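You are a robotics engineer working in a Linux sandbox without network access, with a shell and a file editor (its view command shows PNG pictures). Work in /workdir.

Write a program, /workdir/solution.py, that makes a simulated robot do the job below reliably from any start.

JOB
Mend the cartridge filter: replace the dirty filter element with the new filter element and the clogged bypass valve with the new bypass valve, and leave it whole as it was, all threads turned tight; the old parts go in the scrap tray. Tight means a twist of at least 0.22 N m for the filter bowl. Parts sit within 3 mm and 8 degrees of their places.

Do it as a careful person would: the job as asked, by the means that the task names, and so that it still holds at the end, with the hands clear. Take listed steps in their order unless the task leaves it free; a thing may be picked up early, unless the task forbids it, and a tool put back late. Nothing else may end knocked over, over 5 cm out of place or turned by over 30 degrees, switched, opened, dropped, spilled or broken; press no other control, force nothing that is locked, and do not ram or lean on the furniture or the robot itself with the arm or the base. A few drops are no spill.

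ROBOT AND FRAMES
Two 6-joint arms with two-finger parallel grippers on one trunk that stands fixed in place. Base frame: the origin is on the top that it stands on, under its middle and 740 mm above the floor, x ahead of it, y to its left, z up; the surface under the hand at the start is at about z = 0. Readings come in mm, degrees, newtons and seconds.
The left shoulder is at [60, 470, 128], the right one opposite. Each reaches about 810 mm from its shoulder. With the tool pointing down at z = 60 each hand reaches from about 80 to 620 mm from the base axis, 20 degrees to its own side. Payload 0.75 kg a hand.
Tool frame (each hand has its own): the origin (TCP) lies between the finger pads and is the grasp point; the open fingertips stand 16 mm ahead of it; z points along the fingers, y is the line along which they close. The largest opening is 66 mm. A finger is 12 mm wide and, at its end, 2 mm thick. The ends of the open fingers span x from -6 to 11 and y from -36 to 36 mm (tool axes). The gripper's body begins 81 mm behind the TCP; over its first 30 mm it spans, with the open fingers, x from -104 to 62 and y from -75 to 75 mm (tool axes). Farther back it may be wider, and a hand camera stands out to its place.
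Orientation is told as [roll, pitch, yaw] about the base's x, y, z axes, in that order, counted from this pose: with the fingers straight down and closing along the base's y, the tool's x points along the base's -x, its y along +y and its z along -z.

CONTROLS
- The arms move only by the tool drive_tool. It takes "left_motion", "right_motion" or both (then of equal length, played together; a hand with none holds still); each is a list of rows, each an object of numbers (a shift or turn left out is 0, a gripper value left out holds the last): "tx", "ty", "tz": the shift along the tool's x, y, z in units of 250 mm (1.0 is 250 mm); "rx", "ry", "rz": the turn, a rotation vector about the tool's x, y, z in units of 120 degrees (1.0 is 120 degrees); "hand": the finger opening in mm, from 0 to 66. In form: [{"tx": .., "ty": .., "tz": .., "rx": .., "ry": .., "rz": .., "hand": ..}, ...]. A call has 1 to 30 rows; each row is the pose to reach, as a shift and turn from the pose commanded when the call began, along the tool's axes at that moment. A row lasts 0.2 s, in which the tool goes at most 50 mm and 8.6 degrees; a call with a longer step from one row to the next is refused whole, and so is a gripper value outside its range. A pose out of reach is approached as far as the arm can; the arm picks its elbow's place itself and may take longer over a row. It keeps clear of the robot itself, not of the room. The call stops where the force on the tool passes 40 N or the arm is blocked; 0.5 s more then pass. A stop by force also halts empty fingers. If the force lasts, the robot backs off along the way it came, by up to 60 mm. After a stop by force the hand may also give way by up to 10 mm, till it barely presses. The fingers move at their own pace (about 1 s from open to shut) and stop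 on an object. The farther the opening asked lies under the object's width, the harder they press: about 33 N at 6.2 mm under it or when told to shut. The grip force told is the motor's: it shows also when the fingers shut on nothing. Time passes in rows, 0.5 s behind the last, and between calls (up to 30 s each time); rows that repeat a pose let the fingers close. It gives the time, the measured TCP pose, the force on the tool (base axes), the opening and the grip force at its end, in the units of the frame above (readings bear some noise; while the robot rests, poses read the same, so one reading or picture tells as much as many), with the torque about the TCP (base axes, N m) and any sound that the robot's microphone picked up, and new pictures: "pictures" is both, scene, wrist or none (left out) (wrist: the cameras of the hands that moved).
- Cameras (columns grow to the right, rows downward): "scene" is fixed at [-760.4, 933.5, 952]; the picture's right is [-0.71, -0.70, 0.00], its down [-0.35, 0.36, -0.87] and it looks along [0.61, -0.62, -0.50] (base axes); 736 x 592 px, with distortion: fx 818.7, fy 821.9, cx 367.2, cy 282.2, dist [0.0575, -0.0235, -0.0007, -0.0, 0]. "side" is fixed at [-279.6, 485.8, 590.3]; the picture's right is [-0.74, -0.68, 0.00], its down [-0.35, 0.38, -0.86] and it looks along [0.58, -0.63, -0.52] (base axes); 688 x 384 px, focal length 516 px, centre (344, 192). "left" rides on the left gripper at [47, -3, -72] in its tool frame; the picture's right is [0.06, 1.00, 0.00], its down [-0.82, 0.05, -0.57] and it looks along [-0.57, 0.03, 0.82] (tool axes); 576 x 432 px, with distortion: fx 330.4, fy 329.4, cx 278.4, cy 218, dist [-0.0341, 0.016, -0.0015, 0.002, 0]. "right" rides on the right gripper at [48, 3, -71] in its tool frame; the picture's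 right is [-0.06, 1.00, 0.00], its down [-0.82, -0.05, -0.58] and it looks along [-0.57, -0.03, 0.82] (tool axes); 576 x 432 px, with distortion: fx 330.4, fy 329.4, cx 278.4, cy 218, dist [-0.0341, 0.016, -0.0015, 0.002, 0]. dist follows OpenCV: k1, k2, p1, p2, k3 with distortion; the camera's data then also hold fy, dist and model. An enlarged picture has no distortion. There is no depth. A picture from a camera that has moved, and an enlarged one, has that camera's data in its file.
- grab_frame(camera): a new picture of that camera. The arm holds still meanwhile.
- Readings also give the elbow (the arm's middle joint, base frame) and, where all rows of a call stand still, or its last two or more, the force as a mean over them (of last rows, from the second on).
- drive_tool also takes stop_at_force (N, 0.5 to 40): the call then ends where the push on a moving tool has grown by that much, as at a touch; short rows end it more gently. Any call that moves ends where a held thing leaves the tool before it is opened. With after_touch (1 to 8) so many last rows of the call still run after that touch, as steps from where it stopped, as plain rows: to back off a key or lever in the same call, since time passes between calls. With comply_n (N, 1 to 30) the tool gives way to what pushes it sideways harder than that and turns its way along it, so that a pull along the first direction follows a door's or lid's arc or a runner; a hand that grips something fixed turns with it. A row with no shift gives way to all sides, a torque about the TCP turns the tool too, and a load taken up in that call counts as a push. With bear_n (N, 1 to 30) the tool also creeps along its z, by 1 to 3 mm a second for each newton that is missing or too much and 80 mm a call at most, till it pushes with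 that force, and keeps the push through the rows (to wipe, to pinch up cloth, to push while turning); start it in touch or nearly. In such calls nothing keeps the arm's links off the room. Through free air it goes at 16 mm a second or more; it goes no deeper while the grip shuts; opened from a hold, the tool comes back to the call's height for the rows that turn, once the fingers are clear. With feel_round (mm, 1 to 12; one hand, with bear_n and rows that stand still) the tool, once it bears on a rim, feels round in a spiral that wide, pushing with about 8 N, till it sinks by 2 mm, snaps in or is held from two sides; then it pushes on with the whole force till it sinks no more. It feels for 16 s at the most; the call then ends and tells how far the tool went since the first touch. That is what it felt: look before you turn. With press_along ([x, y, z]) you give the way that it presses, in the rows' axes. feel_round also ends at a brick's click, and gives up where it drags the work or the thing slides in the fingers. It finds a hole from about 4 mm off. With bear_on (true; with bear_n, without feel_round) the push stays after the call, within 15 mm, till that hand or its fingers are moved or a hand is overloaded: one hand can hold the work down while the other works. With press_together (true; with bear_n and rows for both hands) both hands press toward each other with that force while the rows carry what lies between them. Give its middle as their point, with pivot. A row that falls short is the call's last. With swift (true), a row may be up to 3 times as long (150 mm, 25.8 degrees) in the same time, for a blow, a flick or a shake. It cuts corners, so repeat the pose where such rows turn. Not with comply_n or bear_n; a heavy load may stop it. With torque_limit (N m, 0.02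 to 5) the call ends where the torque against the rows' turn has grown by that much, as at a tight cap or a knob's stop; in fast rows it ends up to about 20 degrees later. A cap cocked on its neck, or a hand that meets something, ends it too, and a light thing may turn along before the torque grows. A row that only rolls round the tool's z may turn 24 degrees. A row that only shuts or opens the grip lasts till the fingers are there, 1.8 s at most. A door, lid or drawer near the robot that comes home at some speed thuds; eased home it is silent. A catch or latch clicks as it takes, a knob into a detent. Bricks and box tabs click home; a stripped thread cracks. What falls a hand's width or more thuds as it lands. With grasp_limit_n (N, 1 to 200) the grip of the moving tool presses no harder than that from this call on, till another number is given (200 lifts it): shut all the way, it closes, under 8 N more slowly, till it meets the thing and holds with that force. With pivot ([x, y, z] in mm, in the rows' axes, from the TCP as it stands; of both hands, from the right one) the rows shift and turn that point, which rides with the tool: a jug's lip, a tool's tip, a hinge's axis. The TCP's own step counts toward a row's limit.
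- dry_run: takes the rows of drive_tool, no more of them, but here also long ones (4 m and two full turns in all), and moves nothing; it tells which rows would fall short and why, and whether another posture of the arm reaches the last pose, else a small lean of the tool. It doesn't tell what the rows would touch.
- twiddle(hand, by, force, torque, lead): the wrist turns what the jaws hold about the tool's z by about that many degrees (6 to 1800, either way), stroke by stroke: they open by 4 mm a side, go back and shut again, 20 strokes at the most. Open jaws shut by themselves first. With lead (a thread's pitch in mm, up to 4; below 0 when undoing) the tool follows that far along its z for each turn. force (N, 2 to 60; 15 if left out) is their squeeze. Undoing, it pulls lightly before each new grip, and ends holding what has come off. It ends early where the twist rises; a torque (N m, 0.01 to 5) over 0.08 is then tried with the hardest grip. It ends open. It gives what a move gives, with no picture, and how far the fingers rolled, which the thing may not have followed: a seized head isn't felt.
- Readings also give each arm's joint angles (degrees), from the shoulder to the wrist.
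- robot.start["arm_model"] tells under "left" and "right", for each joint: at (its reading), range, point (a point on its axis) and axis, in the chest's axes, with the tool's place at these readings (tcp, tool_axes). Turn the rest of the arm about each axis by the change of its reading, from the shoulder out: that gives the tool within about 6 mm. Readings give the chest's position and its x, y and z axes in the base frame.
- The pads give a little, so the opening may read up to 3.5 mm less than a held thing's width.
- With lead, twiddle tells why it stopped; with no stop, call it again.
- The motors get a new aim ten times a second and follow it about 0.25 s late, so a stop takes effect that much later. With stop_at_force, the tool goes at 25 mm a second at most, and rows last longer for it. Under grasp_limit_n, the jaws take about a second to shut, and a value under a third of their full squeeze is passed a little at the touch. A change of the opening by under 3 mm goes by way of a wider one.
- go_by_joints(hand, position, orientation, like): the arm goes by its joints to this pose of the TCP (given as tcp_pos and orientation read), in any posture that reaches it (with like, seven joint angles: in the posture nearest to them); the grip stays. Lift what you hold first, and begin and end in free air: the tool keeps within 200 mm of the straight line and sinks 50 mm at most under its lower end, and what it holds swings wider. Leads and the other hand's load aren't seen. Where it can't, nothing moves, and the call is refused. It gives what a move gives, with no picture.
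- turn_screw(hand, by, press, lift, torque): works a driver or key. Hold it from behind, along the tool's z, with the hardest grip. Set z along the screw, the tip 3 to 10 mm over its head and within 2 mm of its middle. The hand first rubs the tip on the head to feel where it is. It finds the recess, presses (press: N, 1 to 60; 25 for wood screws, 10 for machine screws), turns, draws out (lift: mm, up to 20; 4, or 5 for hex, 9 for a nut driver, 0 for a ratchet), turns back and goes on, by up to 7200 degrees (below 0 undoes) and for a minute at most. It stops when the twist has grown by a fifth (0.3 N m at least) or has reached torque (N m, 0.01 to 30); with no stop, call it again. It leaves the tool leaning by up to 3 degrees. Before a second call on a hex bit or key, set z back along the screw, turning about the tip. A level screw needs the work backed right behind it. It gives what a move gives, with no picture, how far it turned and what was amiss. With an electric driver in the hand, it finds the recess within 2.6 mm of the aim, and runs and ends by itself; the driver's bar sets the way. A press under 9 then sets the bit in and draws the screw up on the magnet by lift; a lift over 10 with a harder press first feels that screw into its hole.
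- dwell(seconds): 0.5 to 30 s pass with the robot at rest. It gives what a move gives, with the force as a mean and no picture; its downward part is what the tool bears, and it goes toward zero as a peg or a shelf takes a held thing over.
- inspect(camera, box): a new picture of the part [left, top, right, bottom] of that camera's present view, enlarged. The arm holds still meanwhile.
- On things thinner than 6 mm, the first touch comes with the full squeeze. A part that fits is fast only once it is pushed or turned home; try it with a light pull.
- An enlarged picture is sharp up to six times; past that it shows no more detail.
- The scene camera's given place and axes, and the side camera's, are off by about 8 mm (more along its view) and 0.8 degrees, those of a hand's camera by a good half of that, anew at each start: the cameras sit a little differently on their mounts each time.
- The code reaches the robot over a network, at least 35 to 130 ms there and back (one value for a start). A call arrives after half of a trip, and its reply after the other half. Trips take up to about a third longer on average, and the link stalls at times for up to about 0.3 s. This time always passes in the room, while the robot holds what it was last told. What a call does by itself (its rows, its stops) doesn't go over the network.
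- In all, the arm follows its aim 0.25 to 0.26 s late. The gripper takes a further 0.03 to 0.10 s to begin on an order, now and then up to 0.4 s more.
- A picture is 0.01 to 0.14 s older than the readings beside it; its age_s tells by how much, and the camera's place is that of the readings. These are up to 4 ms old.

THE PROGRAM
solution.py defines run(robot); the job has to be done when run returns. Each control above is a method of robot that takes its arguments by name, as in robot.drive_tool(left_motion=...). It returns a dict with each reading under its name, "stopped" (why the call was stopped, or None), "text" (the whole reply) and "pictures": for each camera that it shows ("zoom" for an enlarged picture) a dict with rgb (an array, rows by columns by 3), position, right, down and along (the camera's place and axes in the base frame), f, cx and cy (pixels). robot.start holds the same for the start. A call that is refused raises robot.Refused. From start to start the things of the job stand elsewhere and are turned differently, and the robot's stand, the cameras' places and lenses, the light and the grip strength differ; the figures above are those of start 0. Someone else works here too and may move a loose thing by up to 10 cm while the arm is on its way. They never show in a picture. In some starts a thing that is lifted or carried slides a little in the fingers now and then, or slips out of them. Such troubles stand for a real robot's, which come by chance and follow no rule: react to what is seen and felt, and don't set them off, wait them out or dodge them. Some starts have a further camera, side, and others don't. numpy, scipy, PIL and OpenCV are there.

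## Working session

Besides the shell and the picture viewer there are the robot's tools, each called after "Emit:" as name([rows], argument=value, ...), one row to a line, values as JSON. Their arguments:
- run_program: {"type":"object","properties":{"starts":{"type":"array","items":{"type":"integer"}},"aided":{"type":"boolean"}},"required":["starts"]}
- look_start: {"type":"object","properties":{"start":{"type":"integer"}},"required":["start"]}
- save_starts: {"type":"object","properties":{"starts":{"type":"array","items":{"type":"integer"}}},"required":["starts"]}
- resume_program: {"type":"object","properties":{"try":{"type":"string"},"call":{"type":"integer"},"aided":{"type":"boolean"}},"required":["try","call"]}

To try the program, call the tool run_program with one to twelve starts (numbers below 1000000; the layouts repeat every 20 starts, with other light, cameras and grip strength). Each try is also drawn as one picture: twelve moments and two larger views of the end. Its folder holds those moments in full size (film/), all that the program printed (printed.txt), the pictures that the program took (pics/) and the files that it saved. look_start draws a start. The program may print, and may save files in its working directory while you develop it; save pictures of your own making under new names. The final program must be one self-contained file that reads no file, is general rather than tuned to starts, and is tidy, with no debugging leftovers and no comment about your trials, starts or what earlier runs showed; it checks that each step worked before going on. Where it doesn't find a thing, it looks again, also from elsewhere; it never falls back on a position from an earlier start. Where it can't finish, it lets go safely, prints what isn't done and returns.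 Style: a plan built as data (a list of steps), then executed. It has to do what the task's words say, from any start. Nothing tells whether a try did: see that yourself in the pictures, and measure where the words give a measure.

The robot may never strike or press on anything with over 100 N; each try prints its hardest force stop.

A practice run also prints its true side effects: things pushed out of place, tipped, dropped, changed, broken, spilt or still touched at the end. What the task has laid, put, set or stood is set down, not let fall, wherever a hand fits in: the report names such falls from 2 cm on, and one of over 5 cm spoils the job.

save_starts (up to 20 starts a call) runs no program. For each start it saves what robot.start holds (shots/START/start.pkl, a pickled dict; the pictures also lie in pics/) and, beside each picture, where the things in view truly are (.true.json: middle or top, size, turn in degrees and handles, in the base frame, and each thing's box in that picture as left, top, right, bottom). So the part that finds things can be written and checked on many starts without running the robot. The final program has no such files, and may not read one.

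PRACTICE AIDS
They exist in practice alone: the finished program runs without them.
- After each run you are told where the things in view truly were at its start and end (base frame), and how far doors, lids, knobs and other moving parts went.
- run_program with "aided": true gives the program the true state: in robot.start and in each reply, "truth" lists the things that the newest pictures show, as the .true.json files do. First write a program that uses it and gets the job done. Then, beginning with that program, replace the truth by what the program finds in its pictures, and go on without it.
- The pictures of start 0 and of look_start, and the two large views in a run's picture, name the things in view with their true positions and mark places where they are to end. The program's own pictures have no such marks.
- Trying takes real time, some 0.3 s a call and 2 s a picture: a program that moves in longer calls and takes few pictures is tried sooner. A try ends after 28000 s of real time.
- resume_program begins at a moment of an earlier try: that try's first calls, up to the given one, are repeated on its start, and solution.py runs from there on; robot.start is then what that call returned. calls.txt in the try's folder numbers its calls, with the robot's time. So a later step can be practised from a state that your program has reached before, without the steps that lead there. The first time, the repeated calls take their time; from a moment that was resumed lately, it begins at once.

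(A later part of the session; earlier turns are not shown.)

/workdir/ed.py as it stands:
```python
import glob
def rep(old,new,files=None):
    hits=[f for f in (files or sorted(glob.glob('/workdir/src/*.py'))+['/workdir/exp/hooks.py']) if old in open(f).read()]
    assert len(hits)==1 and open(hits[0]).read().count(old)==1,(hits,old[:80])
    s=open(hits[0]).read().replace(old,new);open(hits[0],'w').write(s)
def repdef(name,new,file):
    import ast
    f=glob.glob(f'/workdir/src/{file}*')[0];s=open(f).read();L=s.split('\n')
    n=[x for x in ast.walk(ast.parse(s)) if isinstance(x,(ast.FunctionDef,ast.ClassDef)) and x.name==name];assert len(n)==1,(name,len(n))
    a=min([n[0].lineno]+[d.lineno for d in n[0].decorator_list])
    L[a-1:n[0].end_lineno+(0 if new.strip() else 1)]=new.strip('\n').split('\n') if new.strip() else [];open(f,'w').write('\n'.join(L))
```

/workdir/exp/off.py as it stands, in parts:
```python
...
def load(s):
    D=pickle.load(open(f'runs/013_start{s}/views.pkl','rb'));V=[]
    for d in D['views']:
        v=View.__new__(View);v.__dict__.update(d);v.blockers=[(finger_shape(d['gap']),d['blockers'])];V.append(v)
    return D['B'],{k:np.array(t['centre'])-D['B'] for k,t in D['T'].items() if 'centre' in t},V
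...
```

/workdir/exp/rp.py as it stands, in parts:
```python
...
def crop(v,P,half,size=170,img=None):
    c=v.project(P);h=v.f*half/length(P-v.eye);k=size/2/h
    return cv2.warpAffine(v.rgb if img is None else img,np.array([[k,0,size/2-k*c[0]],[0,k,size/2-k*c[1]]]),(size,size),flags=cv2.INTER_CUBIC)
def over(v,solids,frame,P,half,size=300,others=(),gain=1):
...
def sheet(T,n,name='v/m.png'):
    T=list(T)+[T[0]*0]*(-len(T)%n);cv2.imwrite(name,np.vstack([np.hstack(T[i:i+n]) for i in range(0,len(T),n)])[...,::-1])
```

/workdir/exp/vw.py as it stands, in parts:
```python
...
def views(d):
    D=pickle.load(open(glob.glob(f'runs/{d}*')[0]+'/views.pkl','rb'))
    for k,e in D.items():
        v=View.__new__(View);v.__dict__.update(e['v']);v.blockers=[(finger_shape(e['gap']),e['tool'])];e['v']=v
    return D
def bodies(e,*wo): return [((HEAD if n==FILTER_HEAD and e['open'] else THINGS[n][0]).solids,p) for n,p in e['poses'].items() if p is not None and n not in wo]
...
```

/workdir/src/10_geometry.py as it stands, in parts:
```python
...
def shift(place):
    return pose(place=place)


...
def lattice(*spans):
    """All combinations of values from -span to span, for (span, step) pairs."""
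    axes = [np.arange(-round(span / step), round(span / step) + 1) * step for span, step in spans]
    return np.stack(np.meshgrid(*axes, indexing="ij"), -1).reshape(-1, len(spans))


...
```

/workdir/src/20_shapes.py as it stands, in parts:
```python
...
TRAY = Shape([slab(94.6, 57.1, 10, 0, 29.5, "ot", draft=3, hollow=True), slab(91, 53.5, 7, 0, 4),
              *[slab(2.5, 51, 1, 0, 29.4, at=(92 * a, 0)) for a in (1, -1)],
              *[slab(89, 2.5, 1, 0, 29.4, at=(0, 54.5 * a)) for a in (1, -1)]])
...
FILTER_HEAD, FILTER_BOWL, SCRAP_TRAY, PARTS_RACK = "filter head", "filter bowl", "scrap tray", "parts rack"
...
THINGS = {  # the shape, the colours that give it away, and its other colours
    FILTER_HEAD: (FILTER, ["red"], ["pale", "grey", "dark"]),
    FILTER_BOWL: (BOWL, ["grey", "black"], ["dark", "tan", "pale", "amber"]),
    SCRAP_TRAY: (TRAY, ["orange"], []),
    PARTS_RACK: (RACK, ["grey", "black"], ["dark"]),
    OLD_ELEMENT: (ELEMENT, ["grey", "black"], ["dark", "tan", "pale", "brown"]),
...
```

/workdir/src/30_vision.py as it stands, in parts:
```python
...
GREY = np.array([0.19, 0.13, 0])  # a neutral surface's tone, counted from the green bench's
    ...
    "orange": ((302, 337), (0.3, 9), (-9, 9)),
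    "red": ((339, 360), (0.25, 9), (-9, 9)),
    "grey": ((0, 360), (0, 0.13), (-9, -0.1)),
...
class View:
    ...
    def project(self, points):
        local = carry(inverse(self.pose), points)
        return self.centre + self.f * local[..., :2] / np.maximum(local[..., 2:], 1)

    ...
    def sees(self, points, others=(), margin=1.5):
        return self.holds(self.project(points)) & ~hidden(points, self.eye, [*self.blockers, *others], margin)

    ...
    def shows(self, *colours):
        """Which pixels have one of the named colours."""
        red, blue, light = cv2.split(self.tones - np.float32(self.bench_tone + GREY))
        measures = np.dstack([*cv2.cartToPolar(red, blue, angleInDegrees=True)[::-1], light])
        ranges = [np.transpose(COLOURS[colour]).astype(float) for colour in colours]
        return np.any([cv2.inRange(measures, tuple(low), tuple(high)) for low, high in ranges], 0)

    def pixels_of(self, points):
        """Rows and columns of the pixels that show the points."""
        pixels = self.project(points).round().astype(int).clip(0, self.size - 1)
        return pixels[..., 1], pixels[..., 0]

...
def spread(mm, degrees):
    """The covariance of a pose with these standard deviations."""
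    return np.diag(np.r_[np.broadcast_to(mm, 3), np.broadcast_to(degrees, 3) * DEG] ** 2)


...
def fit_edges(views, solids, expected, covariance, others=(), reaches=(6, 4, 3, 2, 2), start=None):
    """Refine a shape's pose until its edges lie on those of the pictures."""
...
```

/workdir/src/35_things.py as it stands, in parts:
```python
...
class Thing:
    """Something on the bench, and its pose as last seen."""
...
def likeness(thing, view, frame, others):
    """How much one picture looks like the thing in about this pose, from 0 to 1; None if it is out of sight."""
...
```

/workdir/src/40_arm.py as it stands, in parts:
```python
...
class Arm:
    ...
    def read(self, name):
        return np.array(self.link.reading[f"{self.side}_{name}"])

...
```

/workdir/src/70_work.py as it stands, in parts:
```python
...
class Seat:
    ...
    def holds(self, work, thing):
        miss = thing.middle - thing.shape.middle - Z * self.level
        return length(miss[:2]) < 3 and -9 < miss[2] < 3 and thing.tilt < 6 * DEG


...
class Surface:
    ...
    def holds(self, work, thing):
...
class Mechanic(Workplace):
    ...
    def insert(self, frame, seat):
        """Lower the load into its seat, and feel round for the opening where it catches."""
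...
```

```bash
cd /workdir && cut -c1-200 runs/023_start125/dbg.txt | grep -v '>>' | head -120
```

```text
[0] STEP find_filter () t 0.0 real 0
[6]   search filter head ['0.80 [331. -69.  69.] 2', '0.14 [ 390. -132.   67.] 2']
[39] STEP survey (('scrap tray', 'new filter element', 'new bypass valve'),) t 108.8 real 103
[57]   search scrap tray ['0.48 [ 11. 144.  13.] 0', '0.07 [-10. 276.  15.] 2']
[57]   search parts rack ['0.82 [  -9. -136.   16.] 1', '0.51 [  -2. -352.   19.] 2']
[57]   search new filter element ['0.56 [  74. -225.   26.] 92', '0.29 [ 74. 119.  22.] 92']
[57]   search new bypass valve ['0.87 [-108.  -13.   15.] 3', '0.73 [-108.  -12.   14.] 3']
[59]   search scrap tray ['0.55 [ 11. 148.   8.] 2', '0.33 [-28. 274.  16.] 0']
[63]   search scrap tray ['0.30 [  8. 144.  14.] 1', '0.04 [ 72. 142.  18.] 2']
[63]   search scrap tray ['0.30 [  8. 144.  14.] 1', '0.04 [ 72. 142.  18.] 2']
[67]   search scrap tray ['0.51 [ 10. 144.  14.] 1', '0.06 [-26. 106.  11.] 2']
[67]   search scrap tray ['0.51 [ 10. 144.  14.] 1', '0.06 [-26. 106.  11.] 2']
[71]   search scrap tray ['0.46 [  7. 144.  15.] 2', '0.08 [ 24. 279.  13.] 4']
[71]   search scrap tray ['0.46 [  7. 144.  15.] 2', '0.07 [ 61. 144.  14.] 1']
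[71] examine scrap tray right False [0.49] best 0.49 None
[71] examine scrap tray right False [0.49] best 0.49 None
[71] examine scrap tray right False [0.49] best 0.49 None
[73]   search scrap tray ['0.00 [143. 171.  16.] 0']
[75]   search scrap tray ['0.00 [ 91. 146.  13.] 5', '0.00 [ 45. 106.  16.] 4']
[77]   search scrap tray ['0.03 [269.  -7.  11.] 8', '0.03 [ 261. -132.   15.] 4']
[79]   search scrap tray ['0.53 [ 10. 139.  17.] 6', '0.05 [ 81. 370.  14.] 3']
[83]   search scrap tray ['0.24 [ 27. 242.  17.] 3', '0.18 [-18. 142.  16.] 11']
[83]   search scrap tray ['0.24 [ 27. 242.  17.] 3', '0.18 [-18. 142.  16.] 11']
[83] examine scrap tray right False [0.24] best 0.24 None
[85]   search scrap tray ['0.04 [ -38. -502.   15.] 3', '0.01 [ -84. -300.   15.] 3']
[87]   search scrap tray ['0.52 [ 10. 144.  12.] 0', '0.16 [138. 182.  14.] 1']
[89]   search scrap tray ['0.06 [149. 115.  14.] 0', '0.02 [ 45. 182.  15.] 1']
[91]   search scrap tray ['0.02 [ 398. -765.   15.] 4', '0.00 [ 214. -105.   15.] 1']
[93]   search scrap tray ['0.68 [ 11. 144.  12.] 0', '0.07 [-44. 285.  16.] 1']
[97]   search scrap tray ['0.54 [ 12. 143.  16.] 2', '0.14 [-21. 278.  12.] 5']
[97]   search scrap tray ['0.54 [ 12. 143.  16.] 2', '0.14 [-36. 144.  14.] 2']
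[101]   search scrap tray ['0.45 [ 12. 144.  15.] 2', '0.16 [-36. 144.  14.] 2']
[101]   search scrap tray ['0.45 [ 12. 144.  15.] 2', '0.16 [-36. 144.  14.] 2']
[105]   search scrap tray ['0.46 [ 11. 145.  12.] 1', '0.12 [-36. 144.  13.] 1']
[105]   search scrap tray ['0.46 [ 11. 145.  12.] 1', '0.12 [-36. 144.  13.] 1']
[105] examine scrap tray right False [0.43] best 0.46 None
[105] examine scrap tray right False [0.43] best 0.46 None
[105] examine scrap tray right False [0.43] best 0.46 None
[107]   search scrap tray ['0.03 [ 251. -425.   16.] 3', '0.00 [  0. -88.  15.] 1']
[109]   search scrap tray ['0.01 [ 258. -402.   16.] 3', '0.01 [ 190. -469.   16.] 2']
[112]   search scrap tray ['0.90 [  7. 149.  15.] 1', '0.15 [134. 147.  15.] 1']
[116] examine scrap tray left True [0.91] best 0.91 [  9.8 147.4  14.7] tilt 0 ERR [-0.2  2.4 -0.3] truetilt 0
[116] STEP bring ('new bypass valve',) t 373.9 real 714
[124] examine new bypass valve left True [0.84] best 0.84 [-106.9  -12.2   14.9] tilt 0 ERR [ 0.1  0.8 -0.1] truetilt 0
[124] STEP bring ('new filter element',) t 390.8 real 728
[130]   search new filter element ['0.77 [  72. -223.   27.] 90']
[130] examine new filter element right True [0.53] best 0.77 [  72.5 -223.4   27.3] tilt 90 ERR [-0.5 -0.4  1.3] truetilt 90
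[130] leg new filter element right -60 [  68.3 -212.7   34.5] z[ 10.7 -26.9] -> [-231.7  180.4   42.4] z[-43.   24.8] Surface 0
[145]   pinch [  68.4 -212.8   33.8] z[ 10.3 -26.7] 51.3 seen 0.93 [-1.1 -0.9 -0.2]
[150]   hold [ 1.3 -0.3 -2.9  0.5 -1.4  0. ] [-240.7  185.7   75.2] tilt 1 ERR [1.3 0.7 1.2] truetilt 177 was  [ 1.4 -0.1  4.1] truetilt 177
[152]   let_go [-232.7  180.9   47.6] z[-42.3  24.8] [-0.5 -2.2  5.7] Mz 0.18 51.3
[160] examine new filter element right True [0.93] best 0.93 [-239.1  185.9   31. ] tilt 0 ERR [-0.1  0.9  0. ] truetilt 180
[160] STEP unscrew () t 480.3 real 815
[164] examine filter bowl right True [0.92] best 0.92 [ 0.2 -0.1 78. ] tilt 0 ERR [ 0.2 -0.1 -0. ] truetilt 0
[175]   pinch [ -0.4   0.2 133.6] z[0.2 0.2] 33.9 seen 0.91 [ 2.4  5.1 -0.1]
[177]   stroke 2.09 False -0.06 [1.  1.7 7.3] [  0.4  -0.1 135.5] z[0.2 0.1]
[189]   pinch [ -0.2  -0.1 135.1] z[-0.1  0.1] 33.9 seen 0.91 [ 0.   0.9 -0.6]
[191]   stroke 4.17 False -0.03 [-3.8 -5.8  1.2] [  0.1   0.1 136.8] z[ 0.2 -0.2]
[199]   pinch [ -0.3   0.1 136.3] z[0.  0.2] 33.9 seen 0.91 [-1.7 -2.  -0.2]
[201]   stroke 6.25 False -0.06 [-3.  -3.6  1.8] [  0.1  -0.1 138.2] z[ 0.2 -0.3]
[209]   pinch [ -0.3   0.5 138. ] z[-0.1  0.3] 33.9 seen 0.91 [2.3 3.5 1.9]
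[211]   stroke 8.33 False 0.01 [ 0.7  1.4 -0.4] [  0.6   0.1 139.2] z[ 0.1 -0.1]
[218]   pinch [ -0.4  -0.2 139.6] z[-0.   0.1] 33.9 seen 0.91 [0.2 1.9 0.3]
[219] STEP bring ('filter bowl',) t 584.2 real 885
[222] leg filter bowl right 0 False -> [-173.5 -193.1  106.5] z[0. 0.] Surface 0
[228]   hold [-0.4 -0.7 -0.1 -0.   0.2  0. ] [-173.2 -193.7   97.9] tilt 1 ERR [-0.2  0.3 -0.1] truetilt 1 was  [-0.7  0.8 -0.1] truetilt 1
[230]   let_go [-174.6 -193.4  105.9] z[ 0.  -0.2] [-0.2 -3.3 19.3] Mz -0.02 33.9
[237] examine filter bowl right True [0.85] best 0.85 [-174.1 -193.5   52. ] tilt 0 ERR [-0.1  0.5 -0. ] truetilt 0
[237] STEP bring ('clogged bypass valve',) t 621.4 real 924
[241]   search scrap tray ['0.23 [  4. 144.  11.] 6', '0.15 [ 48. 144.  14.] 2']
[241]   search scrap tray ['0.23 [  4. 144.  11.] 6', '0.15 [ 48. 144.  14.] 2']
[245]   search scrap tray ['0.20 [-11. 144.  14.] 2', '0.14 [ 30. 144.  13.] 1']
[245]   search scrap tray ['0.20 [-11. 144.  14.] 2', '0.14 [ 30. 144.  13.] 1']
[245] examine scrap tray right False [0.3] best 0.3 [  9.8 147.4  14.7] tilt 0 ERR [-0.2  2.4 -0.3] truetilt 0
[245] examine scrap tray right False [0.3] best 0.3 [  9.8 147.4  14.7] tilt 0 ERR [-0.2  2.4 -0.3] truetilt 0
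[247]   search scrap tray ['0.68 [  7. 143.  13.] 2', '0.22 [ 48. 144.  12.] 1']
[251]   search scrap tray ['0.48 [  8. 145.  12.] 1', '0.04 [ 49. 183.  11.] 0']
[251]   search scrap tray ['0.48 [  8. 145.  12.] 1', '0.04 [ 49. 183.  11.] 0']
[255]   search scrap tray ['0.35 [ 11. 144.  13.] 1', '0.11 [-159.  145.   15.] 1']
[255]   search scrap tray ['0.35 [ 11. 144.  13.] 1', '0.03 [ 78. 144.  14.] 1']
[259]   search scrap tray ['0.54 [ 12. 144.  15.] 1', '0.14 [-41. 144.  14.] 2']
[259]   search scrap tray ['0.54 [ 12. 144.  15.] 1', '0.14 [-41. 144.  14.] 2']
[259] examine scrap tray right False [0.48] best 0.54 [  9.8 147.4  14.7] tilt 0 ERR [-0.2  2.4 -0.3] truetilt 0
[259] examine scrap tray right False [0.48] best 0.54 [  9.8 147.4  14.7] tilt 0 ERR [-0.2  2.4 -0.3] truetilt 0
[259] examine scrap tray right False [0.48] best 0.54 [  9.8 147.4  14.7] tilt 0 ERR [-0.2  2.4 -0.3] truetilt 0
[261]   search scrap tray ['0.72 [  9. 145.  14.] 1', '0.23 [-32. 272.  13.] 3']
[265]   search scrap tray ['0.56 [ 11. 144.  15.] 1', '0.15 [-36. 144.  14.] 2']
[265] examine scrap tray right True [0.54] best 0.56 [ 10.7 144.3  14.7] tilt 0 ERR [ 0.7 -0.7 -0.3] truetilt 0
[270] examine clogged bypass valve right True [0.92] best 0.92 [-0.2  0.1 91.9] tilt 0 ERR [-0.2  0.1 -0.1] truetilt 0
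[270] leg clogged bypass valve left -15 [ -0.9   1.2 110.5] z[  7.8 -12.6] -> [ 58.8 156.7  37.5] z[12.8 -7.4] Surface 4
[281]   pinch [ -0.8   0.9 110.1] z[  7.6 -12.7] 20.4 seen 0.92 [-1.7  3.9 -0.1]
[286]   hold [-0.3 -0.3  0.2  0.1 -0.1  0. ] [ 60.3 154.7  67.6] tilt 0 ERR [ 0.3 -0.3  0.6] truetilt 0 was  [ 0.7 -0.2  0.4] truetilt 0
[288]   let_go [ 59.3 156.8  37.1] z[12.9 -7.8] [ 0.2 -0.5  7.9] Mz 0.05 20.4
[295] examine scrap tray left True [0.91] best 0.91 [ 11.9 143.3  14.7] tilt 0 ERR [ 1.9 -1.7 -0.3] truetilt 0
[299] examine clogged bypass valve left True [0.87] best 0.87 [ 59.5 155.8  18.9] tilt 0 ERR [-0.5  0.8 -0.1] truetilt 0
[299] STEP bring ('dirty filter element',) t 811.1 real 1114
[303] examine scrap tray left True [0.94] best 0.94 [ 11.5 143.2  14.7] tilt 0 ERR [ 1.5 -1.8 -0.3] truetilt 0
[307] examine dirty filter element left True [0.9] best 0.9 [-0.2 -0.  57. ] tilt 0 ERR [-0.2 -0.   0. ] truetilt 0
[307] leg dirty filter element left -15 [-0.6  1.3 77.5] z[  4.3 -14.2] -> [-26.7 145.2  55.5] z[  7.4 -12.8] Surface 4
[317]   pinch [-0.   1.  77.6] z[  4.1 -14.3] 51.6 seen 0.96 [-1.7  1.8 -0.8]
[322]   hold [-0.1 -0.   0.1  0.2  0.4  0. ] [-26.4 144.5  81.1] tilt 1 ERR [0.6 0.5 0.1] truetilt 0 was  [ 0.7  0.6 -0. ] truetilt 0
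[324]   let_go [-25.3 143.9  55.7] z[  7.6 -13.6] [ 0.1 -0.2  7. ] Mz 0.01 51.6
[331] examine scrap tray left True [0.79] best 0.79 [ 12.1 143.2  14.7] tilt 0 ERR [ 2.1 -1.8 -0.3] truetilt 0
[335] examine dirty filter element left True [0.96] best 0.96 [-25.2 141.8  35. ] tilt 0 ERR [-1.2  0.8 -0. ] truetilt 0
[335] STEP bring ('new filter element',) t 886.5 real 1161
[339] examine new filter element left True [0.95] best 0.95 [-238.9  185.3   31. ] tilt 0 ERR [0.1 0.3 0. ] truetilt 180
[339] leg new filter element left 15 [-236.1  187.1   51. ] z[-12.5  -8. ] -> [-2.9  1.6 77. ] z[12.8 -7.4] Seat 26.0
[349]   pinch [-235.7  186.8   51.2] z[-12.4  -8.2] 51.3 seen 0.98 [ 0.4 -3.8  1. ]
[353]   hold [-0.2  0.1 -0.1 -0.1 -0.2 -0. ] [ -0.6  -0.3 123.7] tilt 2 ERR [-0.6  0.7  0.7] truetilt 176 was  [-0.8  1.   0.7] truetilt 176
[359]   let_go [-2.2  1.8 85. ] z[13. -8.] [ 0.1 -2.4  1.9] Mz 0.01 51.3
[367] examine new filter element left True [0.94] best 0.94 [ 0.1 -0.5 57. ] tilt 0 ERR [0.1 0.5 0. ] truetilt 180
[367] STEP bring ('new bypass valve',) t 960.6 real 1208
[372] examine new bypass valve left True [0.81] best 0.81 [-106.9  -12.1   14.9] tilt 0 ERR [ 0.1  0.9 -0.1] truetilt 0
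[372] leg new bypass valve right 0 [-106.   -12.3   33.5] z[-0.  0.] -> [  0.5   0.9 110.5] z[0. 0.] Seat 77
[383]   pinch [-106.1  -12.7   33.2] z[-0.2  0. ] 20.7 seen 0.89 [-0.8 -1.5  0. ]
[388]   hold [ 0.1 -0.3  0.1  0.1 -0.   0. ] [  0.8   1.4 120.7] tilt 0 ERR [ 0.8  0.4 -0.3] truetilt 0 was  [ 0.4  0.5 -0.5] truetilt 0
[393]   let_go [  0.    1.2 109.9] z[0.2 0.1] [ 1.1  2.1 13.9] Mz -0.03 20.7
[400] examine new bypass valve right True [0.96] best 0.96 [ 0.1 -0.3 91.9] tilt 0 ERR [ 0.1  0.7 -0.1] truetilt 0
[400] STEP bring ('filter bowl',) t 1031.6 real 1251
[404] examine filter bowl right True [0.83] best 0.83 [-174.3 -193.2   52. ] tilt 0 ERR [-0.3  0.8 -0. ] truetilt 0
```

```bash
cd /workdir && cut -c1-200 runs/023_start131/dbg.txt | grep -v '>>' | head -60; cat exp/vw.py exp/x5.py exp/drop.py
```

```text
[0] STEP find_filter () t 0.0 real 0
[6]   search filter head ['0.79 [309. -77.  71.] 2', '0.26 [ 525. -207.   63.] 1']
[36] STEP survey (('scrap tray', 'new filter element', 'new bypass valve'),) t 103.5 real 100
[54]   search scrap tray ['0.88 [ 11. 145.  14.] 1', '0.21 [-68. 145.  14.] 2']
[54]   search parts rack ['0.95 [ -10. -135.   16.] 1', '0.27 [  1. 303.  19.] 2']
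[54]   search new filter element ['0.84 [ 87. -60.  35.] 7', '0.41 [ -61. -409.   31.] 91']
[54]   search new bypass valve ['0.85 [ -9. -64.  17.] 80', '0.85 [ -9. -64.  16.] 80']
[54] STEP bring ('new bypass valve',) t 137.2 real 364
[61] examine new bypass valve right True [0.85] best 0.85 [ -9.3 -63.3  15.5] tilt 80 ERR [-0.3 -0.3  0.5] truetilt 81
[61] leg new bypass valve right 105 [-10.  -79.2  21.3] z[ 1.  24.2] -> [-152.   -51.8   26.1] z[-0. -1.] Surface 0
[71]   pinch [-10.8 -79.6  21.5] z[ 1.  23.7] 16.8 seen 0.95 [-0.6  0.5  0. ]
[77]   hold [-1.3 -0.   3.5 -0.3  4.2  0. ] [-152.5  -64.9   60.6] tilt 100 ERR [-0.5  0.1  0.6] truetilt 101 was  [-0.5  3.4  1.7] truetilt 101
[79]   let_go [-150.4  -48.1   28. ] z[0.3 3.5] [-0.5  1.   7.7] Mz 0.03 16.8
[86]   search new bypass valve ['0.55 [-150.  -63.   14.] 109', '0.35 [-150.  -60.   15.] 77']
[86]   search new bypass valve ['0.55 [-150.  -65.   15.] 93', '0.40 [-152.  -61.   22.] 105']
[90]   search new bypass valve ['0.54 [-150.  -63.   14.] 108', '0.35 [-150.  -60.   15.] 78']
[90] examine new bypass valve right True [0.55] best 0.55 [-150.3  -63.3   13.8] tilt 108 ERR [-0.3  1.7 -0.2] truetilt 104
[90] examine new bypass valve right True [0.55] best 0.55 [-150.3  -63.3   13.8] tilt 108 ERR [-0.3  1.7 -0.2] truetilt 104
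[90] leg new bypass valve right 90 [-150.2  -74.2   19.7] z[-0.1 17.6] -> [-140.     2.8   27.1] z[ -0.  -27.8] Surface 0
[101]   pinch [-150.5  -74.7   21.3] z[-0.1 12.8] 20.4 seen 0.89 [0.4 1.8 0. ]
[104]   hold [-0.2 -0.3 -0.2  0.1  0.1 -0. ] [-138.2    6.2   63.9] tilt 62 ERR [-0.2  0.2 -0.1] truetilt 61 was  [-0.5  0.1  0.2] truetilt 61
[106]   let_go [-141.9    4.7   26.8] z[  0.6 -27.3] [ 0.  -1.   8.5] Mz 0.03 20.4
[113]   search new bypass valve ['0.77 [-141.    9.   14.] 61', '0.52 [-141.   10.   13.] 53']
[113] examine new bypass valve right True [0.57] best 0.77 [-141.3    9.2   14. ] tilt 61 ERR [-0.3  1.2 -1. ] truetilt 59
[113] leg new bypass valve right -30 [-141.    -4.7   25.9] z[-0.5 29.5] -> [-137.8    4.9   32.8] z[14.3 24.8] Surface 0
[123]   pinch [-141.3   -3.5   28.1] z[-0.2 30. ] 20.4 seen 0.95 [-0.2 -0.4 -0.5]
[126]   hold [-0.6 -0.6 -1.5  0.2 -5.   0. ] [-136.     5.6   57.6] tilt 5 ERR [0.  0.6 0.6] truetilt 3 was  [0.4 2.6 2.2] truetilt 3
[128]   let_go [-137.3   10.    39. ] z[12.7 22.1] [ 0.8 -1.5 10.3] Mz -0.09 20.4
[135] examine new bypass valve right True [0.73] best 0.73 [-135.9   12.5   14.9] tilt 0 ERR [-0.9 -0.5 -0.1] truetilt 0
[135] STEP bring ('new filter element',) t 425.7 real 799
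[141] examine new filter element right True [0.93] best 0.93 [ 86.9 -59.4  34.4] tilt 7 ERR [-0.1  0.6  0.4] truetilt 7
[141] STEP unscrew () t 438.6 real 810
[145] examine filter bowl right True [0.92] best 0.92 [-0.2  0.2 78. ] tilt 0 ERR [-0.2  0.2 -0. ] truetilt 0
[155]   pinch [ -0.7  -0.9 133.7] z[-0.2 -0.2] 33.8 seen 0.93 [-0.7 -2.3 -0.3]
[157]   stroke 2.1 False -0.04 [-3.3 -4.6  5.7] [ -1.7  -0.2 135.6] z[-0.2 -0.1]
[165]   pinch [ -0.9  -0.1 134.6] z[ 0.  -0.2] 33.8 seen 0.93 [0.9 4.2 2.8]
[167]   stroke 4.18 False -0.07 [-2.5 -2.  -1.8] [ -0.7   0.  136.9] z[-0.  0.]
[175]   pinch [ -0.6   0.1 136.2] z[-0.2  0.1] 34.1 seen 0.93 [-0.9  0.2 -0.4]
[177]   stroke 6.26 False -0.05 [-3.8 -5.1 -3.4] [ -0.4   0.2 138. ] z[ 0.1 -0.2]
[185]   pinch [ -0.7  -1.  137.9] z[-0.1 -0.2] 34.1 seen 0.93 [0.6 1.1 0. ]
[187]   stroke 8.34 False -0.05 [0.6 1.  5.5] [ -0.2   0.7 139.2] z[-0.2 -0.3]
[195]   pinch [ -0.4   0.1 139.5] z[ 0.  -0.1] 33.8 seen 0.93 [ 0.6  0.7 -0.3]
[196] STEP bring ('filter bowl',) t 538.4 real 873
[199] leg filter bowl right 0 False -> [-210.  -119.   106.5] z[0. 0.] Surface 0
[205]   hold [ -2.   -0.2 -10.9   0.2  -0.1  -0. ] [-209.3 -123.2   83.5] tilt 1 ERR [-0.3  1.8 -0.5] truetilt 3 was  [-0.6  3.9 10.3] truetilt 3
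[207]   let_go [-211.3 -115.8  116.7] z[0.3 0.6] [ 0.3 -0.7 10.7] Mz 0.03 33.8
[214] examine filter bowl right True [0.82] best 0.82 [-210.6 -118.4   52. ] tilt 0 ERR [-0.6  0.6 -0. ] truetilt 0
[214] STEP bring ('clogged bypass valve',) t 577.2 real 910
[218] examine scrap tray right True [0.9] best 0.9 [ 11.8 144.9  14.7] tilt 0 ERR [ 1.8  0.9 -0.3] truetilt 0
[223] examine clogged bypass valve right True [0.91] best 0.91 [-0.   0.4 91.9] tilt 0 ERR [-0.   0.4 -0.1] truetilt 0
[223] leg clogged bypass valve left -15 [ -0.6   1.7 110.5] z[  6.3 -13.4] -> [ 58.8 156.7  37.5] z[12.8 -7.4] Surface 4
[234]   pinch [ -0.4   0.6 110.7] z[  6.4 -13.6] 20.4 seen 0.93 [ 2.5 -3.6  2.8]
[239]   hold [ 0.5 -0.2  0.4  0.   0.   0. ] [ 61.6 155.2  68.3] tilt 0 ERR [1.6 0.2 0.3] truetilt 0 was  [ 1.3  0.6 -0.1] truetilt 0
[241]   let_go [ 58.4 154.2  37.7] z[13.  -8.2] [-1.6  1.2  7.9] Mz 0.07 20.4
[248] examine scrap tray left True [0.94] best 0.94 [ 12.2 143.1  14.7] tilt 0 ERR [ 2.2 -0.9 -0.3] truetilt 0
[252] examine clogged bypass valve left True [0.89] best 0.89 [ 58.5 152.5  18.9] tilt 0 ERR [ 0.5  0.5 -0.1] truetilt 0
[252] STEP bring ('dirty filter element',) t 668.4 real 983
[256] examine scrap tray left True [0.96] best 0.96 [ 12.1 143.3  14.7] tilt 0 ERR [ 2.1 -0.7 -0.3] truetilt 0
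[260] examine dirty filter element left True [0.93] best 0.93 [ 0.  -0.2 57. ] tilt 0 ERR [ 0.  -0.2  0. ] truetilt 0
[260] leg dirty filter element left -15 [-0.8  0.9 77.5] z[  8.6 -12.1] -> [-26.7 145.2  55.5] z[  7.4 -12.8] Surface 4
exec(open('exp/rp.py').read())
for f in sorted(glob.glob('src/*.py')): exec(open(f).read())
np.set_printoptions(precision=2,suppress=True,linewidth=200)
def views(d):
    D=pickle.load(open(glob.glob(f'runs/{d}*')[0]+'/views.pkl','rb'))
    for k,e in D.items():
        v=View.__new__(View);v.__dict__.update(e['v']);v.blockers=[(finger_shape(e['gap']),e['tool'])];e['v']=v
    return D
def bodies(e,*wo): return [((HEAD if n==FILTER_HEAD and e['open'] else THINGS[n][0]).solids,p) for n,p in e['poses'].items() if p is not None and n not in wo]
def mkv(e):
    v=View.__new__(View);v.__dict__.update(e['v']);v.blockers=[(finger_shape(e['gap']),e['tool'])];return v
exec(open('exp/rp.py').read())
d=sys.argv[1];prepare(d);_TXT=open('/dev/null','w');OUT={}
def _keep(v,m):
    OUT[len(_LOG)-1]=dict(v={k:x for k,x in v.__dict__.items() if k not in('blockers','edge_maps','tones')},tool=v.blockers[0][1],gap=m.arm.gap,T={n:_true(m,n) for n in m.things},side=m.arm.side,
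      poses={n:t.pose for n,t in m.things.items()},open=m.things[FILTER_HEAD].shape is HEAD)
_wrap(Workplace,'snap',None,_keep)
m=replay(d,int(sys.argv[2]));pickle.dump(OUT,open(d+'/views.pkl','wb'))
pickle.dump(dict(start=m.arm.link.robot.start,reading={k:v for k,v in m.arm.link.reading.items() if k!='pictures'},poses={n:t.pose for n,t in m.things.items()},votes=m.bench.votes.astype(np.int16),side=m.arm.side,cal=[(a.model.values,getattr(a.model,'guessed_stand',a.model.stand)) for a in m.arms]),open(f'st/{d.split("start")[1]}.pkl','wb'))
# ---- dev only: forced drops to practise the recovery ----
_D={}
_drive=Arm.drive
def _dd(a,aims,hand=None,**o):
    m=_M[0]
    if not _D:
        rng=np.random.default_rng(int(abs(np.array(a.link.robot.start['pictures']['left']['rgb'],float).sum())))
        _D['legs']={int(k):rng.uniform(0.15,1.0) for k in rng.choice(6,2,replace=False)};_D['done']=set()
        dbg('DROPS',_D['legs'])
    ld=m.load
    if ld and a is m.arm and ld.resting is None and 'trip' in _D:
        leg=_D['trip'][0]
        if leg in _D['legs'] and leg not in _D['done']:
            s,g=_D['trip'][1:];share=_D['legs'][leg]
            P=[a.model.tool(q)[:3,3] for q in aims[:30]]
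            k=next((i for i,p in enumerate(P) if length((p-s)[:2])/(length((p-s)[:2])+length((p-g)[:2]))>min(share,.97)),None)
            if k is not None:
                _D['done'].add(leg)
                start=a.linkage.tool(a.aim)
                steps=[offset(start,a.linkage.tool(q))/np.repeat([250,120*DEG],3) for q in aims[:min(30,k+3)]]
                rows=[dict(zip(("tx","ty","tz","rx","ry","rz"),x.round(7).tolist())) for x in steps]
                rows[k]['hand']=66.0
                a.link.call('drive_tool',**{f'{a.side}_motion':rows});a.aim=aims[len(rows)-1]
                r=a.link.call('drive_tool',**{f'{a.side}_motion':[{'hand':0.0}]},pictures='scene')
                dbg('FORCED DROP',ld.thing.name,'at',P[k])
                return 'the held thing left the tool (forced)'
    return _drive(a,aims,hand,**o)
Arm.drive=_dd
_hover=Mechanic.hover
def _hv(m,frame,height):
    n=m.load.thing.name
    leg=[FILTER_BOWL,OLD_VALVE,OLD_ELEMENT,NEW_ELEMENT,NEW_VALVE].index(n)
    if leg==0 and length(frame[:2,3])<5: leg=5
    _D['trip']=(leg,m.arm.tool[:3,3],frame[:3,3])
    try: return _hover(m,frame,height)
    finally: _D.pop('trip')
Mechanic.hover=_hv
```

```bash
cd /workdir && export OMP_NUM_THREADS=1 && cat exp/rp.py && (time python3 exp/x5.py runs/023_start125 72 2>&1 | tail -3) 2>&1 | tail -5
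```

```text
# replay a logged run offline: exec(open('exp/rp.py').read()); m=replay('runs/014_start0', upto)
import glob,pickle,sys,time,os
REPLAY=True
def _src(d,own):
    if own: return open(d+'/solution.py').read()
    return ''.join(open(f).read() for f in sorted(glob.glob('src/*.py'))+['exp/dev.py','exp/hooks.py'])
class End(BaseException): pass
class Fake:
    class Refused(Exception): pass
    def __init__(s,d,upto):
        s.L=pickle.load(open(d+'/log.pkl','rb'));s.i=0;s.upto=min(upto,len(s.L)-1);s.start=s.un(s.L[0][2])
    def un(s,r):
        import cv2
        r=dict(r);r['pictures']={c:{k:(v if k!='rgb' else cv2.imdecode(v,1)[...,::-1]) for k,v in p.items()} for c,p in r['pictures'].items()};return r
    def __getattr__(s,n):
        def f(**k):
            s.i+=1
            if s.i>s.upto: raise End()
            if s.L[s.i][0]!=n: print('diverged at',s.i);raise End()
            return s.un(s.L[s.i][2])
        return f
VIEWS={}
def prepare(d,own=True):
    exec(compile(_src(d,own),'sol','exec'),globals())
    _wrap(Workplace,'snap',None,lambda r,m:VIEWS.__setitem__(len(_LOG)-1,r))
def replay(d,upto=10**6):
    try: run(Fake(d,upto))
    except End: pass
    return _M[0]
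def crop(v,P,half,size=170,img=None):
    c=v.project(P);h=v.f*half/length(P-v.eye);k=size/2/h
    return cv2.warpAffine(v.rgb if img is None else img,np.array([[k,0,size/2-k*c[0]],[0,k,size/2-k*c[1]]]),(size,size),flags=cv2.INTER_CUBIC)
def over(v,solids,frame,P,half,size=300,others=(),gain=1):
    c=v.project(P);h=v.f*half/length(P-v.eye);k=size/2/h;im=crop(v,P,half,size)
    if gain!=1: im=(255*(im/255.)**(1/gain)).astype(np.uint8)
    pts,nm=v.edges_of(solids,frame,others)
    if len(pts):
        px=v.project(carry(frame,pts));q,cl=v.nearest_edges(px,nm,2)
        for p,e,c_ in zip(px,q,cl):
            ok=abs(((p-e)**2).sum())<1 and c_>0.05
            cv2.circle(im,tuple(((p-c)*k+size/2).round().astype(int).tolist()),1,(0,255,255) if ok else (255,0,0),-1)
    return im
def sheet(T,n,name='v/m.png'):
    T=list(T)+[T[0]*0]*(-len(T)%n);cv2.imwrite(name,np.vstack([np.hstack(T[i:i+n]) for i in range(0,len(T),n)])[...,::-1])

real	1m26.301s
user	1m25.007s
sys	0m0.978s
```

```bash
cd /workdir && export OMP_NUM_THREADS=1 && cut -c1-170 runs/023_start132/dbg.txt | grep -i tray;  (time python3 exp/x5.py runs/023_start132 70 2>&1 | tail -3) 2>&1 | tail -5
```

```text
[44] STEP survey (('scrap tray', 'new filter element', 'new bypass valve'),) t 133.7 real 137
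[62]   search scrap tray ['0.51 [-10. 145.  14.] 2', '0.36 [ 39. 145.  14.] 1']
[64]   search scrap tray ['0.40 [ 25. 224.  15.] 4', '0.08 [-16. 310.  14.] 0']
[70]   search scrap tray ['0.91 [ 12. 146.  12.] 2', '0.48 [-36. 147.  14.] 2']
[74] examine scrap tray left True [0.9] best 0.9 [ 12.1 143.2  14.7] tilt 0 ERR [ 2.1 -1.8 -0.3] truetilt 0
[74] examine scrap tray left True [0.9] best 0.9 [ 12.1 143.2  14.7] tilt 0 ERR [ 2.1 -1.8 -0.3] truetilt 0
[163] examine scrap tray left True [0.89] best 0.89 [ 12.3 144.6  14.7] tilt 0 ERR [ 2.3 -0.4 -0.3] truetilt 0
[190] examine scrap tray left True [0.88] best 0.88 [ 12.4 144.6  14.7] tilt 0 ERR [ 2.4 -0.4 -0.3] truetilt 0
[198] examine scrap tray left True [0.89] best 0.89 [ 12.2 142.8  14.7] tilt 0 ERR [ 2.2 -2.2 -0.3] truetilt 0
[225]   search scrap tray ['0.67 [ 10. 144.  13.] 1', '0.25 [-66. 143.  19.] 3']
[225] examine scrap tray left True [0.72] best 0.72 [ 12.3 143.2  14.7] tilt 0 ERR [ 2.3 -1.8 -0.3] truetilt 0
[420]   search scrap tray ['0.72 [  8. 144.  14.] 1', '0.26 [-67. 144.  14.] 3']
[420] examine scrap tray left True [0.69] best 0.72 [  7.9 144.6  14.8] tilt 0 ERR [-2.1 -0.4 -0.2] truetilt 0
[428] examine scrap tray left True [0.73] best 0.73 [  7.6 144.6  14.7] tilt 0 ERR [-2.4 -0.4 -0.3] truetilt 0

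real	0m56.507s
user	0m55.145s
sys	0m1.420s
```

```bash
cd /workdir && export OMP_NUM_THREADS=1 && cat > exp/y1.py <<'E'
exec(open('exp/vw.py').read())
D=views('023_start125');T=[]
for k,e in D.items():
    if k<52: continue
    v=e['v'];fr=shift((10,144.5,0))
    if not v.holds(v.project(fr[:3,3])): continue
    th=Thing(SCRAP_TRAY,*THINGS[SCRAP_TRAY]);oth=bodies(e,SCRAP_TRAY)
    fit=fit_edges([v],TRAY.solids,fr,spread(3,2),oth)
    r,b,l=cv2.split(v.tones-np.float32(v.bench_tone+GREY));s,h=cv2.cartToPolar(r,b,angleInDegrees=True)
    P=lattice((70,5),(40,5),(0,1))+(10,144.5,4);P=P[v.sees(P,oth)]
    R=np.array([(x,y,6) for x in(-55,55) for y in range(-10,11,2)]+[(x,y,6) for y in(-47,47) for x in range(-30,31,3)],float);R=R[v.sees(R,bodies(e),-.5)]
    print(k,e['side'],v.bench_tone,'m',round(fit.matched,2),'like',likeness(th,v,fit.pose,oth),'tray hue',np.percentile(h[v.pixels_of(P)],[5,50,95]),np.median(s[v.pixels_of(P)]),np.median(l[v.pixels_of(P)]),np.median(v.rgb[v.pixels_of(P)],0),'red',np.percentile((h[v.pixels_of(R)]+180)%360+180,[5,50,95]) if len(R) else '')
    T+=[over(v,TRAY.solids,fit.pose,fr[:3,3],150,300,oth),crop(v,fr[:3,3],150,300,np.dstack([v.shows('red'),v.shows('orange'),v.shows('bench')]).astype(np.uint8)*255)]
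sheet(T,4)
E
python3 exp/y1.py
```

```text
53 right [ 0.1  -0.35  5.21] m 0.97 like 0.7819990412272292 tray hue [277.22 284.51 294.18] 0.6292943 -0.10688257 [255. 159.  65.] red [341.81 344.61 352.66]
55 right [ 0.11 -0.35  5.23] m 0.98 like 0.47995689824143256 tray hue [252.45 265.19 285.42] 0.34899712 0.06953049 [255. 194. 107.] red 
57 right [ 0.11 -0.35  5.24] m 0.93 like 0.2667719021310182 tray hue [239.28 258.36 280.63] 0.25484884 0.07617307 [255. 198. 122.] red [351.42 353.22 355.15]
59 right [ 0.11 -0.35  5.24] m 0.97 like 0.5847772277227723 tray hue [266.19 280.52 292.6 ] 0.46426696 -0.06594801 [255. 171.  84.] red [349.5  353.98 355.62]
61 right [ 0.11 -0.35  5.25] m 0.97 like 0.17431972789115646 tray hue [239.88 267.88 282.49] 0.4177906 0.034440994 [255. 190.  97.] red [319.46 346.91 349.99]
63 right [ 0.11 -0.35  5.24] m 0.96 like 0.6416112956810632 tray hue [269.26 281.7  298.4 ] 0.44225952 -0.06781435 [255. 171.  87.] red [351.14 353.8  354.9 ]
65 right [ 0.11 -0.35  5.25] m 0.96 like 0.4699248120300752 tray hue [250.67 264.94 284.98] 0.4350589 0.055452824 [255. 194.  99.] red [351.18 354.19 355.37]
67 right [ 0.11 -0.35  5.24] m 0.98 like 0.675644373315364 tray hue [269.27 285.14 296.29] 0.44529894 -0.1009655 [255. 165.  83.] red [336.05 352.94 354.68]
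69 right [ 0.11 -0.35  5.25] m 0.97 like 0.585859634551495 tray hue [259.65 279.88 292.4 ] 0.43064368 -0.06188011 [255. 172.  88.] red [323.65 348.84 354.25]
71 right [ 0.11 -0.35  5.24] m 0.97 like 0.6476358148893361 tray hue [268.32 280.56 297.69] 0.4384228 -0.059483528 [255. 172.  87.] red [348.12 354.03 354.98]
```

View /workdir/v/m.png

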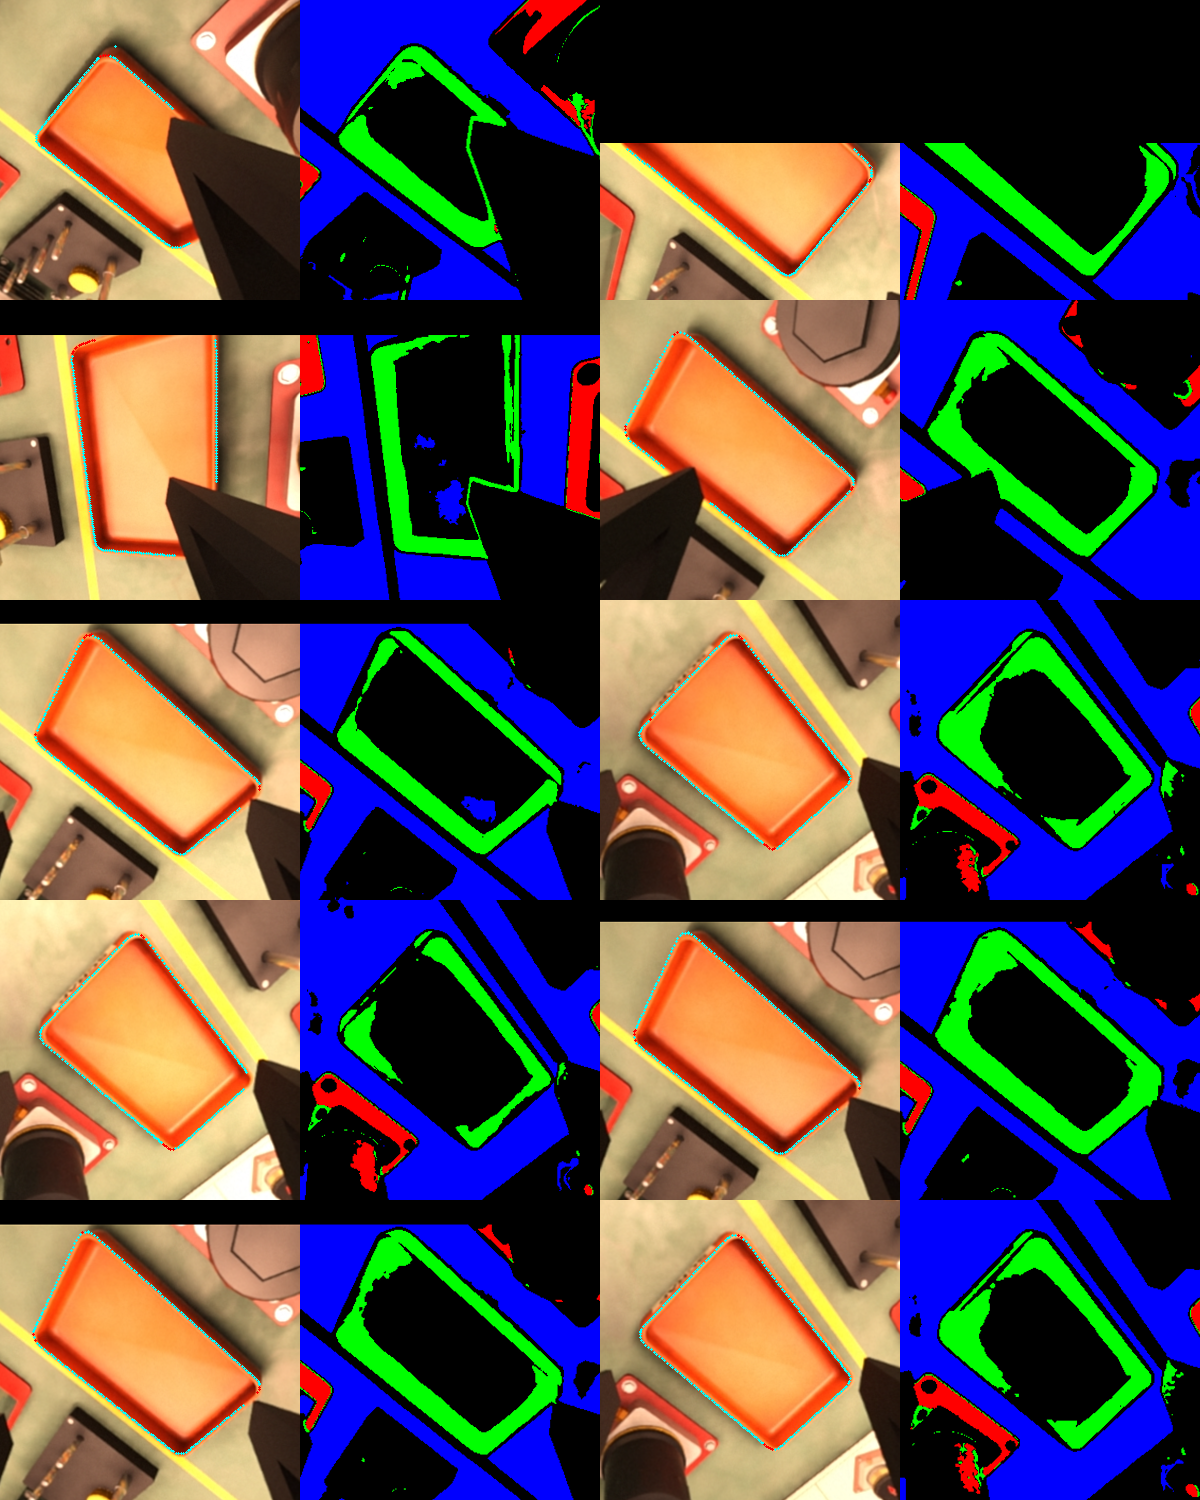

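```bash
cd /workdir && export OMP_NUM_THREADS=1 && python3 - <<'E'
import sys;sys.path.insert(0,'/workdir')
from ed import *
rep('''    "red": ((339, 360)''','''    "overexposed orange": ((235, 305), (0.2, 9), (-0.4, 9)),
    "red": ((339, 360)''')
rep('''SCRAP_TRAY: (TRAY, ["orange"], []),''','''SCRAP_TRAY: (TRAY, ["orange"], ["overexposed orange"]),''')
E
python3 exp/y1.py | cut -c1-70
cat > exp/y2.py <<'E'
# brightness / clipping stats over all logged runs
import glob,pickle,cv2,numpy as np
for d in sorted(glob.glob('runs/02[0-3]_*'))+sorted(glob.glob('runs/019*')):
    try:L=pickle.load(open(d+'/log.pkl','rb'))
    except: continue
    out=[]
    for s in('left','right'):
        I=[cv2.imdecode(r['pictures'][s]['rgb'],1) for n,k,r in L[:70] if n=='grab_frame' and s in r['pictures']][1:7]
        I=np.array(I)
        out.append(f"{s} p70 {np.percentile(I.reshape(-1,3)[::50],70,axis=0)[::-1]} clip {np.mean(I.max(3)>252):.2f}")
    print(d[5:],*out)
E
python3 exp/y2.py
```

```text
53 right [ 0.1  -0.35  5.21] m 0.97 like 0.9731543624161074 tray hue [
55 right [ 0.11 -0.35  5.23] m 0.98 like 0.9773667746007354 tray hue [
57 right [ 0.11 -0.35  5.24] m 0.93 like 0.9337016574585635 tray hue [
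59 right [ 0.11 -0.35  5.24] m 0.97 like 0.9702970297029703 tray hue [
61 right [ 0.11 -0.35  5.25] m 0.97 like 0.9761904761904762 tray hue [
63 right [ 0.11 -0.35  5.24] m 0.96 like 0.958139534883721 tray hue [2
65 right [ 0.11 -0.35  5.25] m 0.96 like 0.9569377990430622 tray hue [
67 right [ 0.11 -0.35  5.24] m 0.98 like 0.9764150943396226 tray hue [
69 right [ 0.11 -0.35  5.25] m 0.97 like 0.9720930232558139 tray hue [
71 right [ 0.11 -0.35  5.24] m 0.97 like 0.9671361502347418 tray hue [
020_start102 left p70 [139. 131.  96.] clip 0.02 right p70 [144. 146. 108.] clip 0.05
020_start103 left p70 [119. 113.  80.] clip 0.00 right p70 [125. 118.  84.] clip 0.00
020_start105 left p70 [150. 141. 103.] clip 0.00 right p70 [151. 148. 109.] clip 0.00
020_start106 left p70 [157. 148. 106.] clip 0.05 right p70 [141. 144. 109.] clip 0.02
020_start107 left p70 [161. 148. 108.] clip 0.07 right p70 [133. 131. 100.] clip 0.00
020_start108 left p70 [151. 150. 118.] clip 0.05 right p70 [175. 169. 130.] clip 0.09
020_start109 left p70 [161. 154. 122.] clip 0.03 right p70 [158. 153. 118.] clip 0.05
020_start113 left p70 [117. 112.  80.] clip 0.00 right p70 [136. 134.  95.] clip 0.03
021_start112 left p70 [131. 125.  91.] clip 0.00 right p70 [139. 131.  95.] clip 0.00
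021_start114 left p70 [153. 151. 116.] clip 0.06 right p70 [155. 154. 122.] clip 0.02
021_start115 left p70 [125. 116.  87.] clip 0.00 right p70 [108. 109.  84.] clip 0.00
021_start116 left p70 [124. 120.  93.] clip 0.00 right p70 [129. 122.  92.] clip 0.01
021_start117 left p70 [143. 139. 103.] clip 0.04 right p70 [144. 146. 110.] clip 0.02
021_start118 left p70 [159. 145. 107.] clip 0.11 right p70 [150. 143. 105.] clip 0.05
021_start119 left p70 [131. 128.  98.] clip 0.01 right p70 [146. 133. 101.] clip 0.03
021_start120 left p70 [178. 169. 124.] clip 0.13 right p70 [147. 147. 107.] clip 0.01
022_start121 left p70 [103.  94.  66.] clip 0.00 right p70 [125. 112.  81.] clip 0.00
022_start122 left p70 [160. 155. 119.] clip 0.07 right p70 [126. 131. 103.] clip 0.00
022_start123 left p70 [155. 156. 123.] clip 0.03 right p70 [142. 145. 113.] clip 0.00
022_start126 left p70 [141. 134. 101.] clip 0.00 right p70 [162. 155. 116.] clip 0.07
022_start127 left p70 [149. 147. 112.] clip 0.00 right p70 [167. 161. 123.] clip 0.07
022_start128 left p70 [136. 124.  88.] clip 0.01 right p70 [133. 131.  94.] clip 0.00
022_start129 left p70 [146. 149. 120.] clip 0.02 right p70 [158. 151. 118.] clip 0.09
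022_start130 left p70 [142. 133.  97.] clip 0.02 right p70 [149. 148. 112.] clip 0.01
023_start122 left p70 [156. 148. 109.] clip 0.03 right p70 [137. 144. 108.] clip 0.00
023_start124 left p70 [146. 134.  93.] clip 0.01 right p70 [175.  167.  122.3] clip 0.12
023_start125 left p70 [140. 129.  90.] clip 0.01 right p70 [212. 179. 123.] clip 0.15
023_start131 left p70 [140. 128.  90.] clip 0.01 right p70 [136. 124.  88.] clip 0.00
023_start132 left p70 [144. 133.  96.] clip 0.00 right p70 [175. 166. 127.] clip 0.08
023_start133 left p70 [141. 136.  94.] clip 0.00 right p70 [146. 143. 107.] clip 0.00
023_start134 left p70 [127. 122.  88.] clip 0.01 right p70 [120. 115.  83.] clip 0.00
023_start135 left p70 [149. 143. 105.] clip 0.04 right p70 [137. 134.  97.] clip 0.00
023_start136 left p70 [164. 149. 107.] clip 0.11 right p70 [149. 140. 101.] clip 0.06
023_start137 left p70 [166. 153. 117.] clip 0.01 right p70 [176. 171. 134.] clip 0.08
023_start138 left p70 [132. 130.  94.] clip 0.00 right p70 [142. 138.  98.] clip 0.05
023_start139 left p70 [154. 156. 122.] clip 0.05 right p70 [153. 151. 118.] clip 0.01
019_start21 left p70 [131. 125.  97.] clip 0.01 right p70 [132. 130. 101.] clip 0.00
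019_start30 left p70 [155. 156. 115.] clip 0.02 right p70 [157. 153. 111.] clip 0.04
019_start44 left p70 [153. 147. 109.] clip 0.02 right p70 [159. 149. 112.] clip 0.02
019_start71 left p70 [151. 140. 105.] clip 0.03 right p70 [140. 139. 105.] clip 0.00
```

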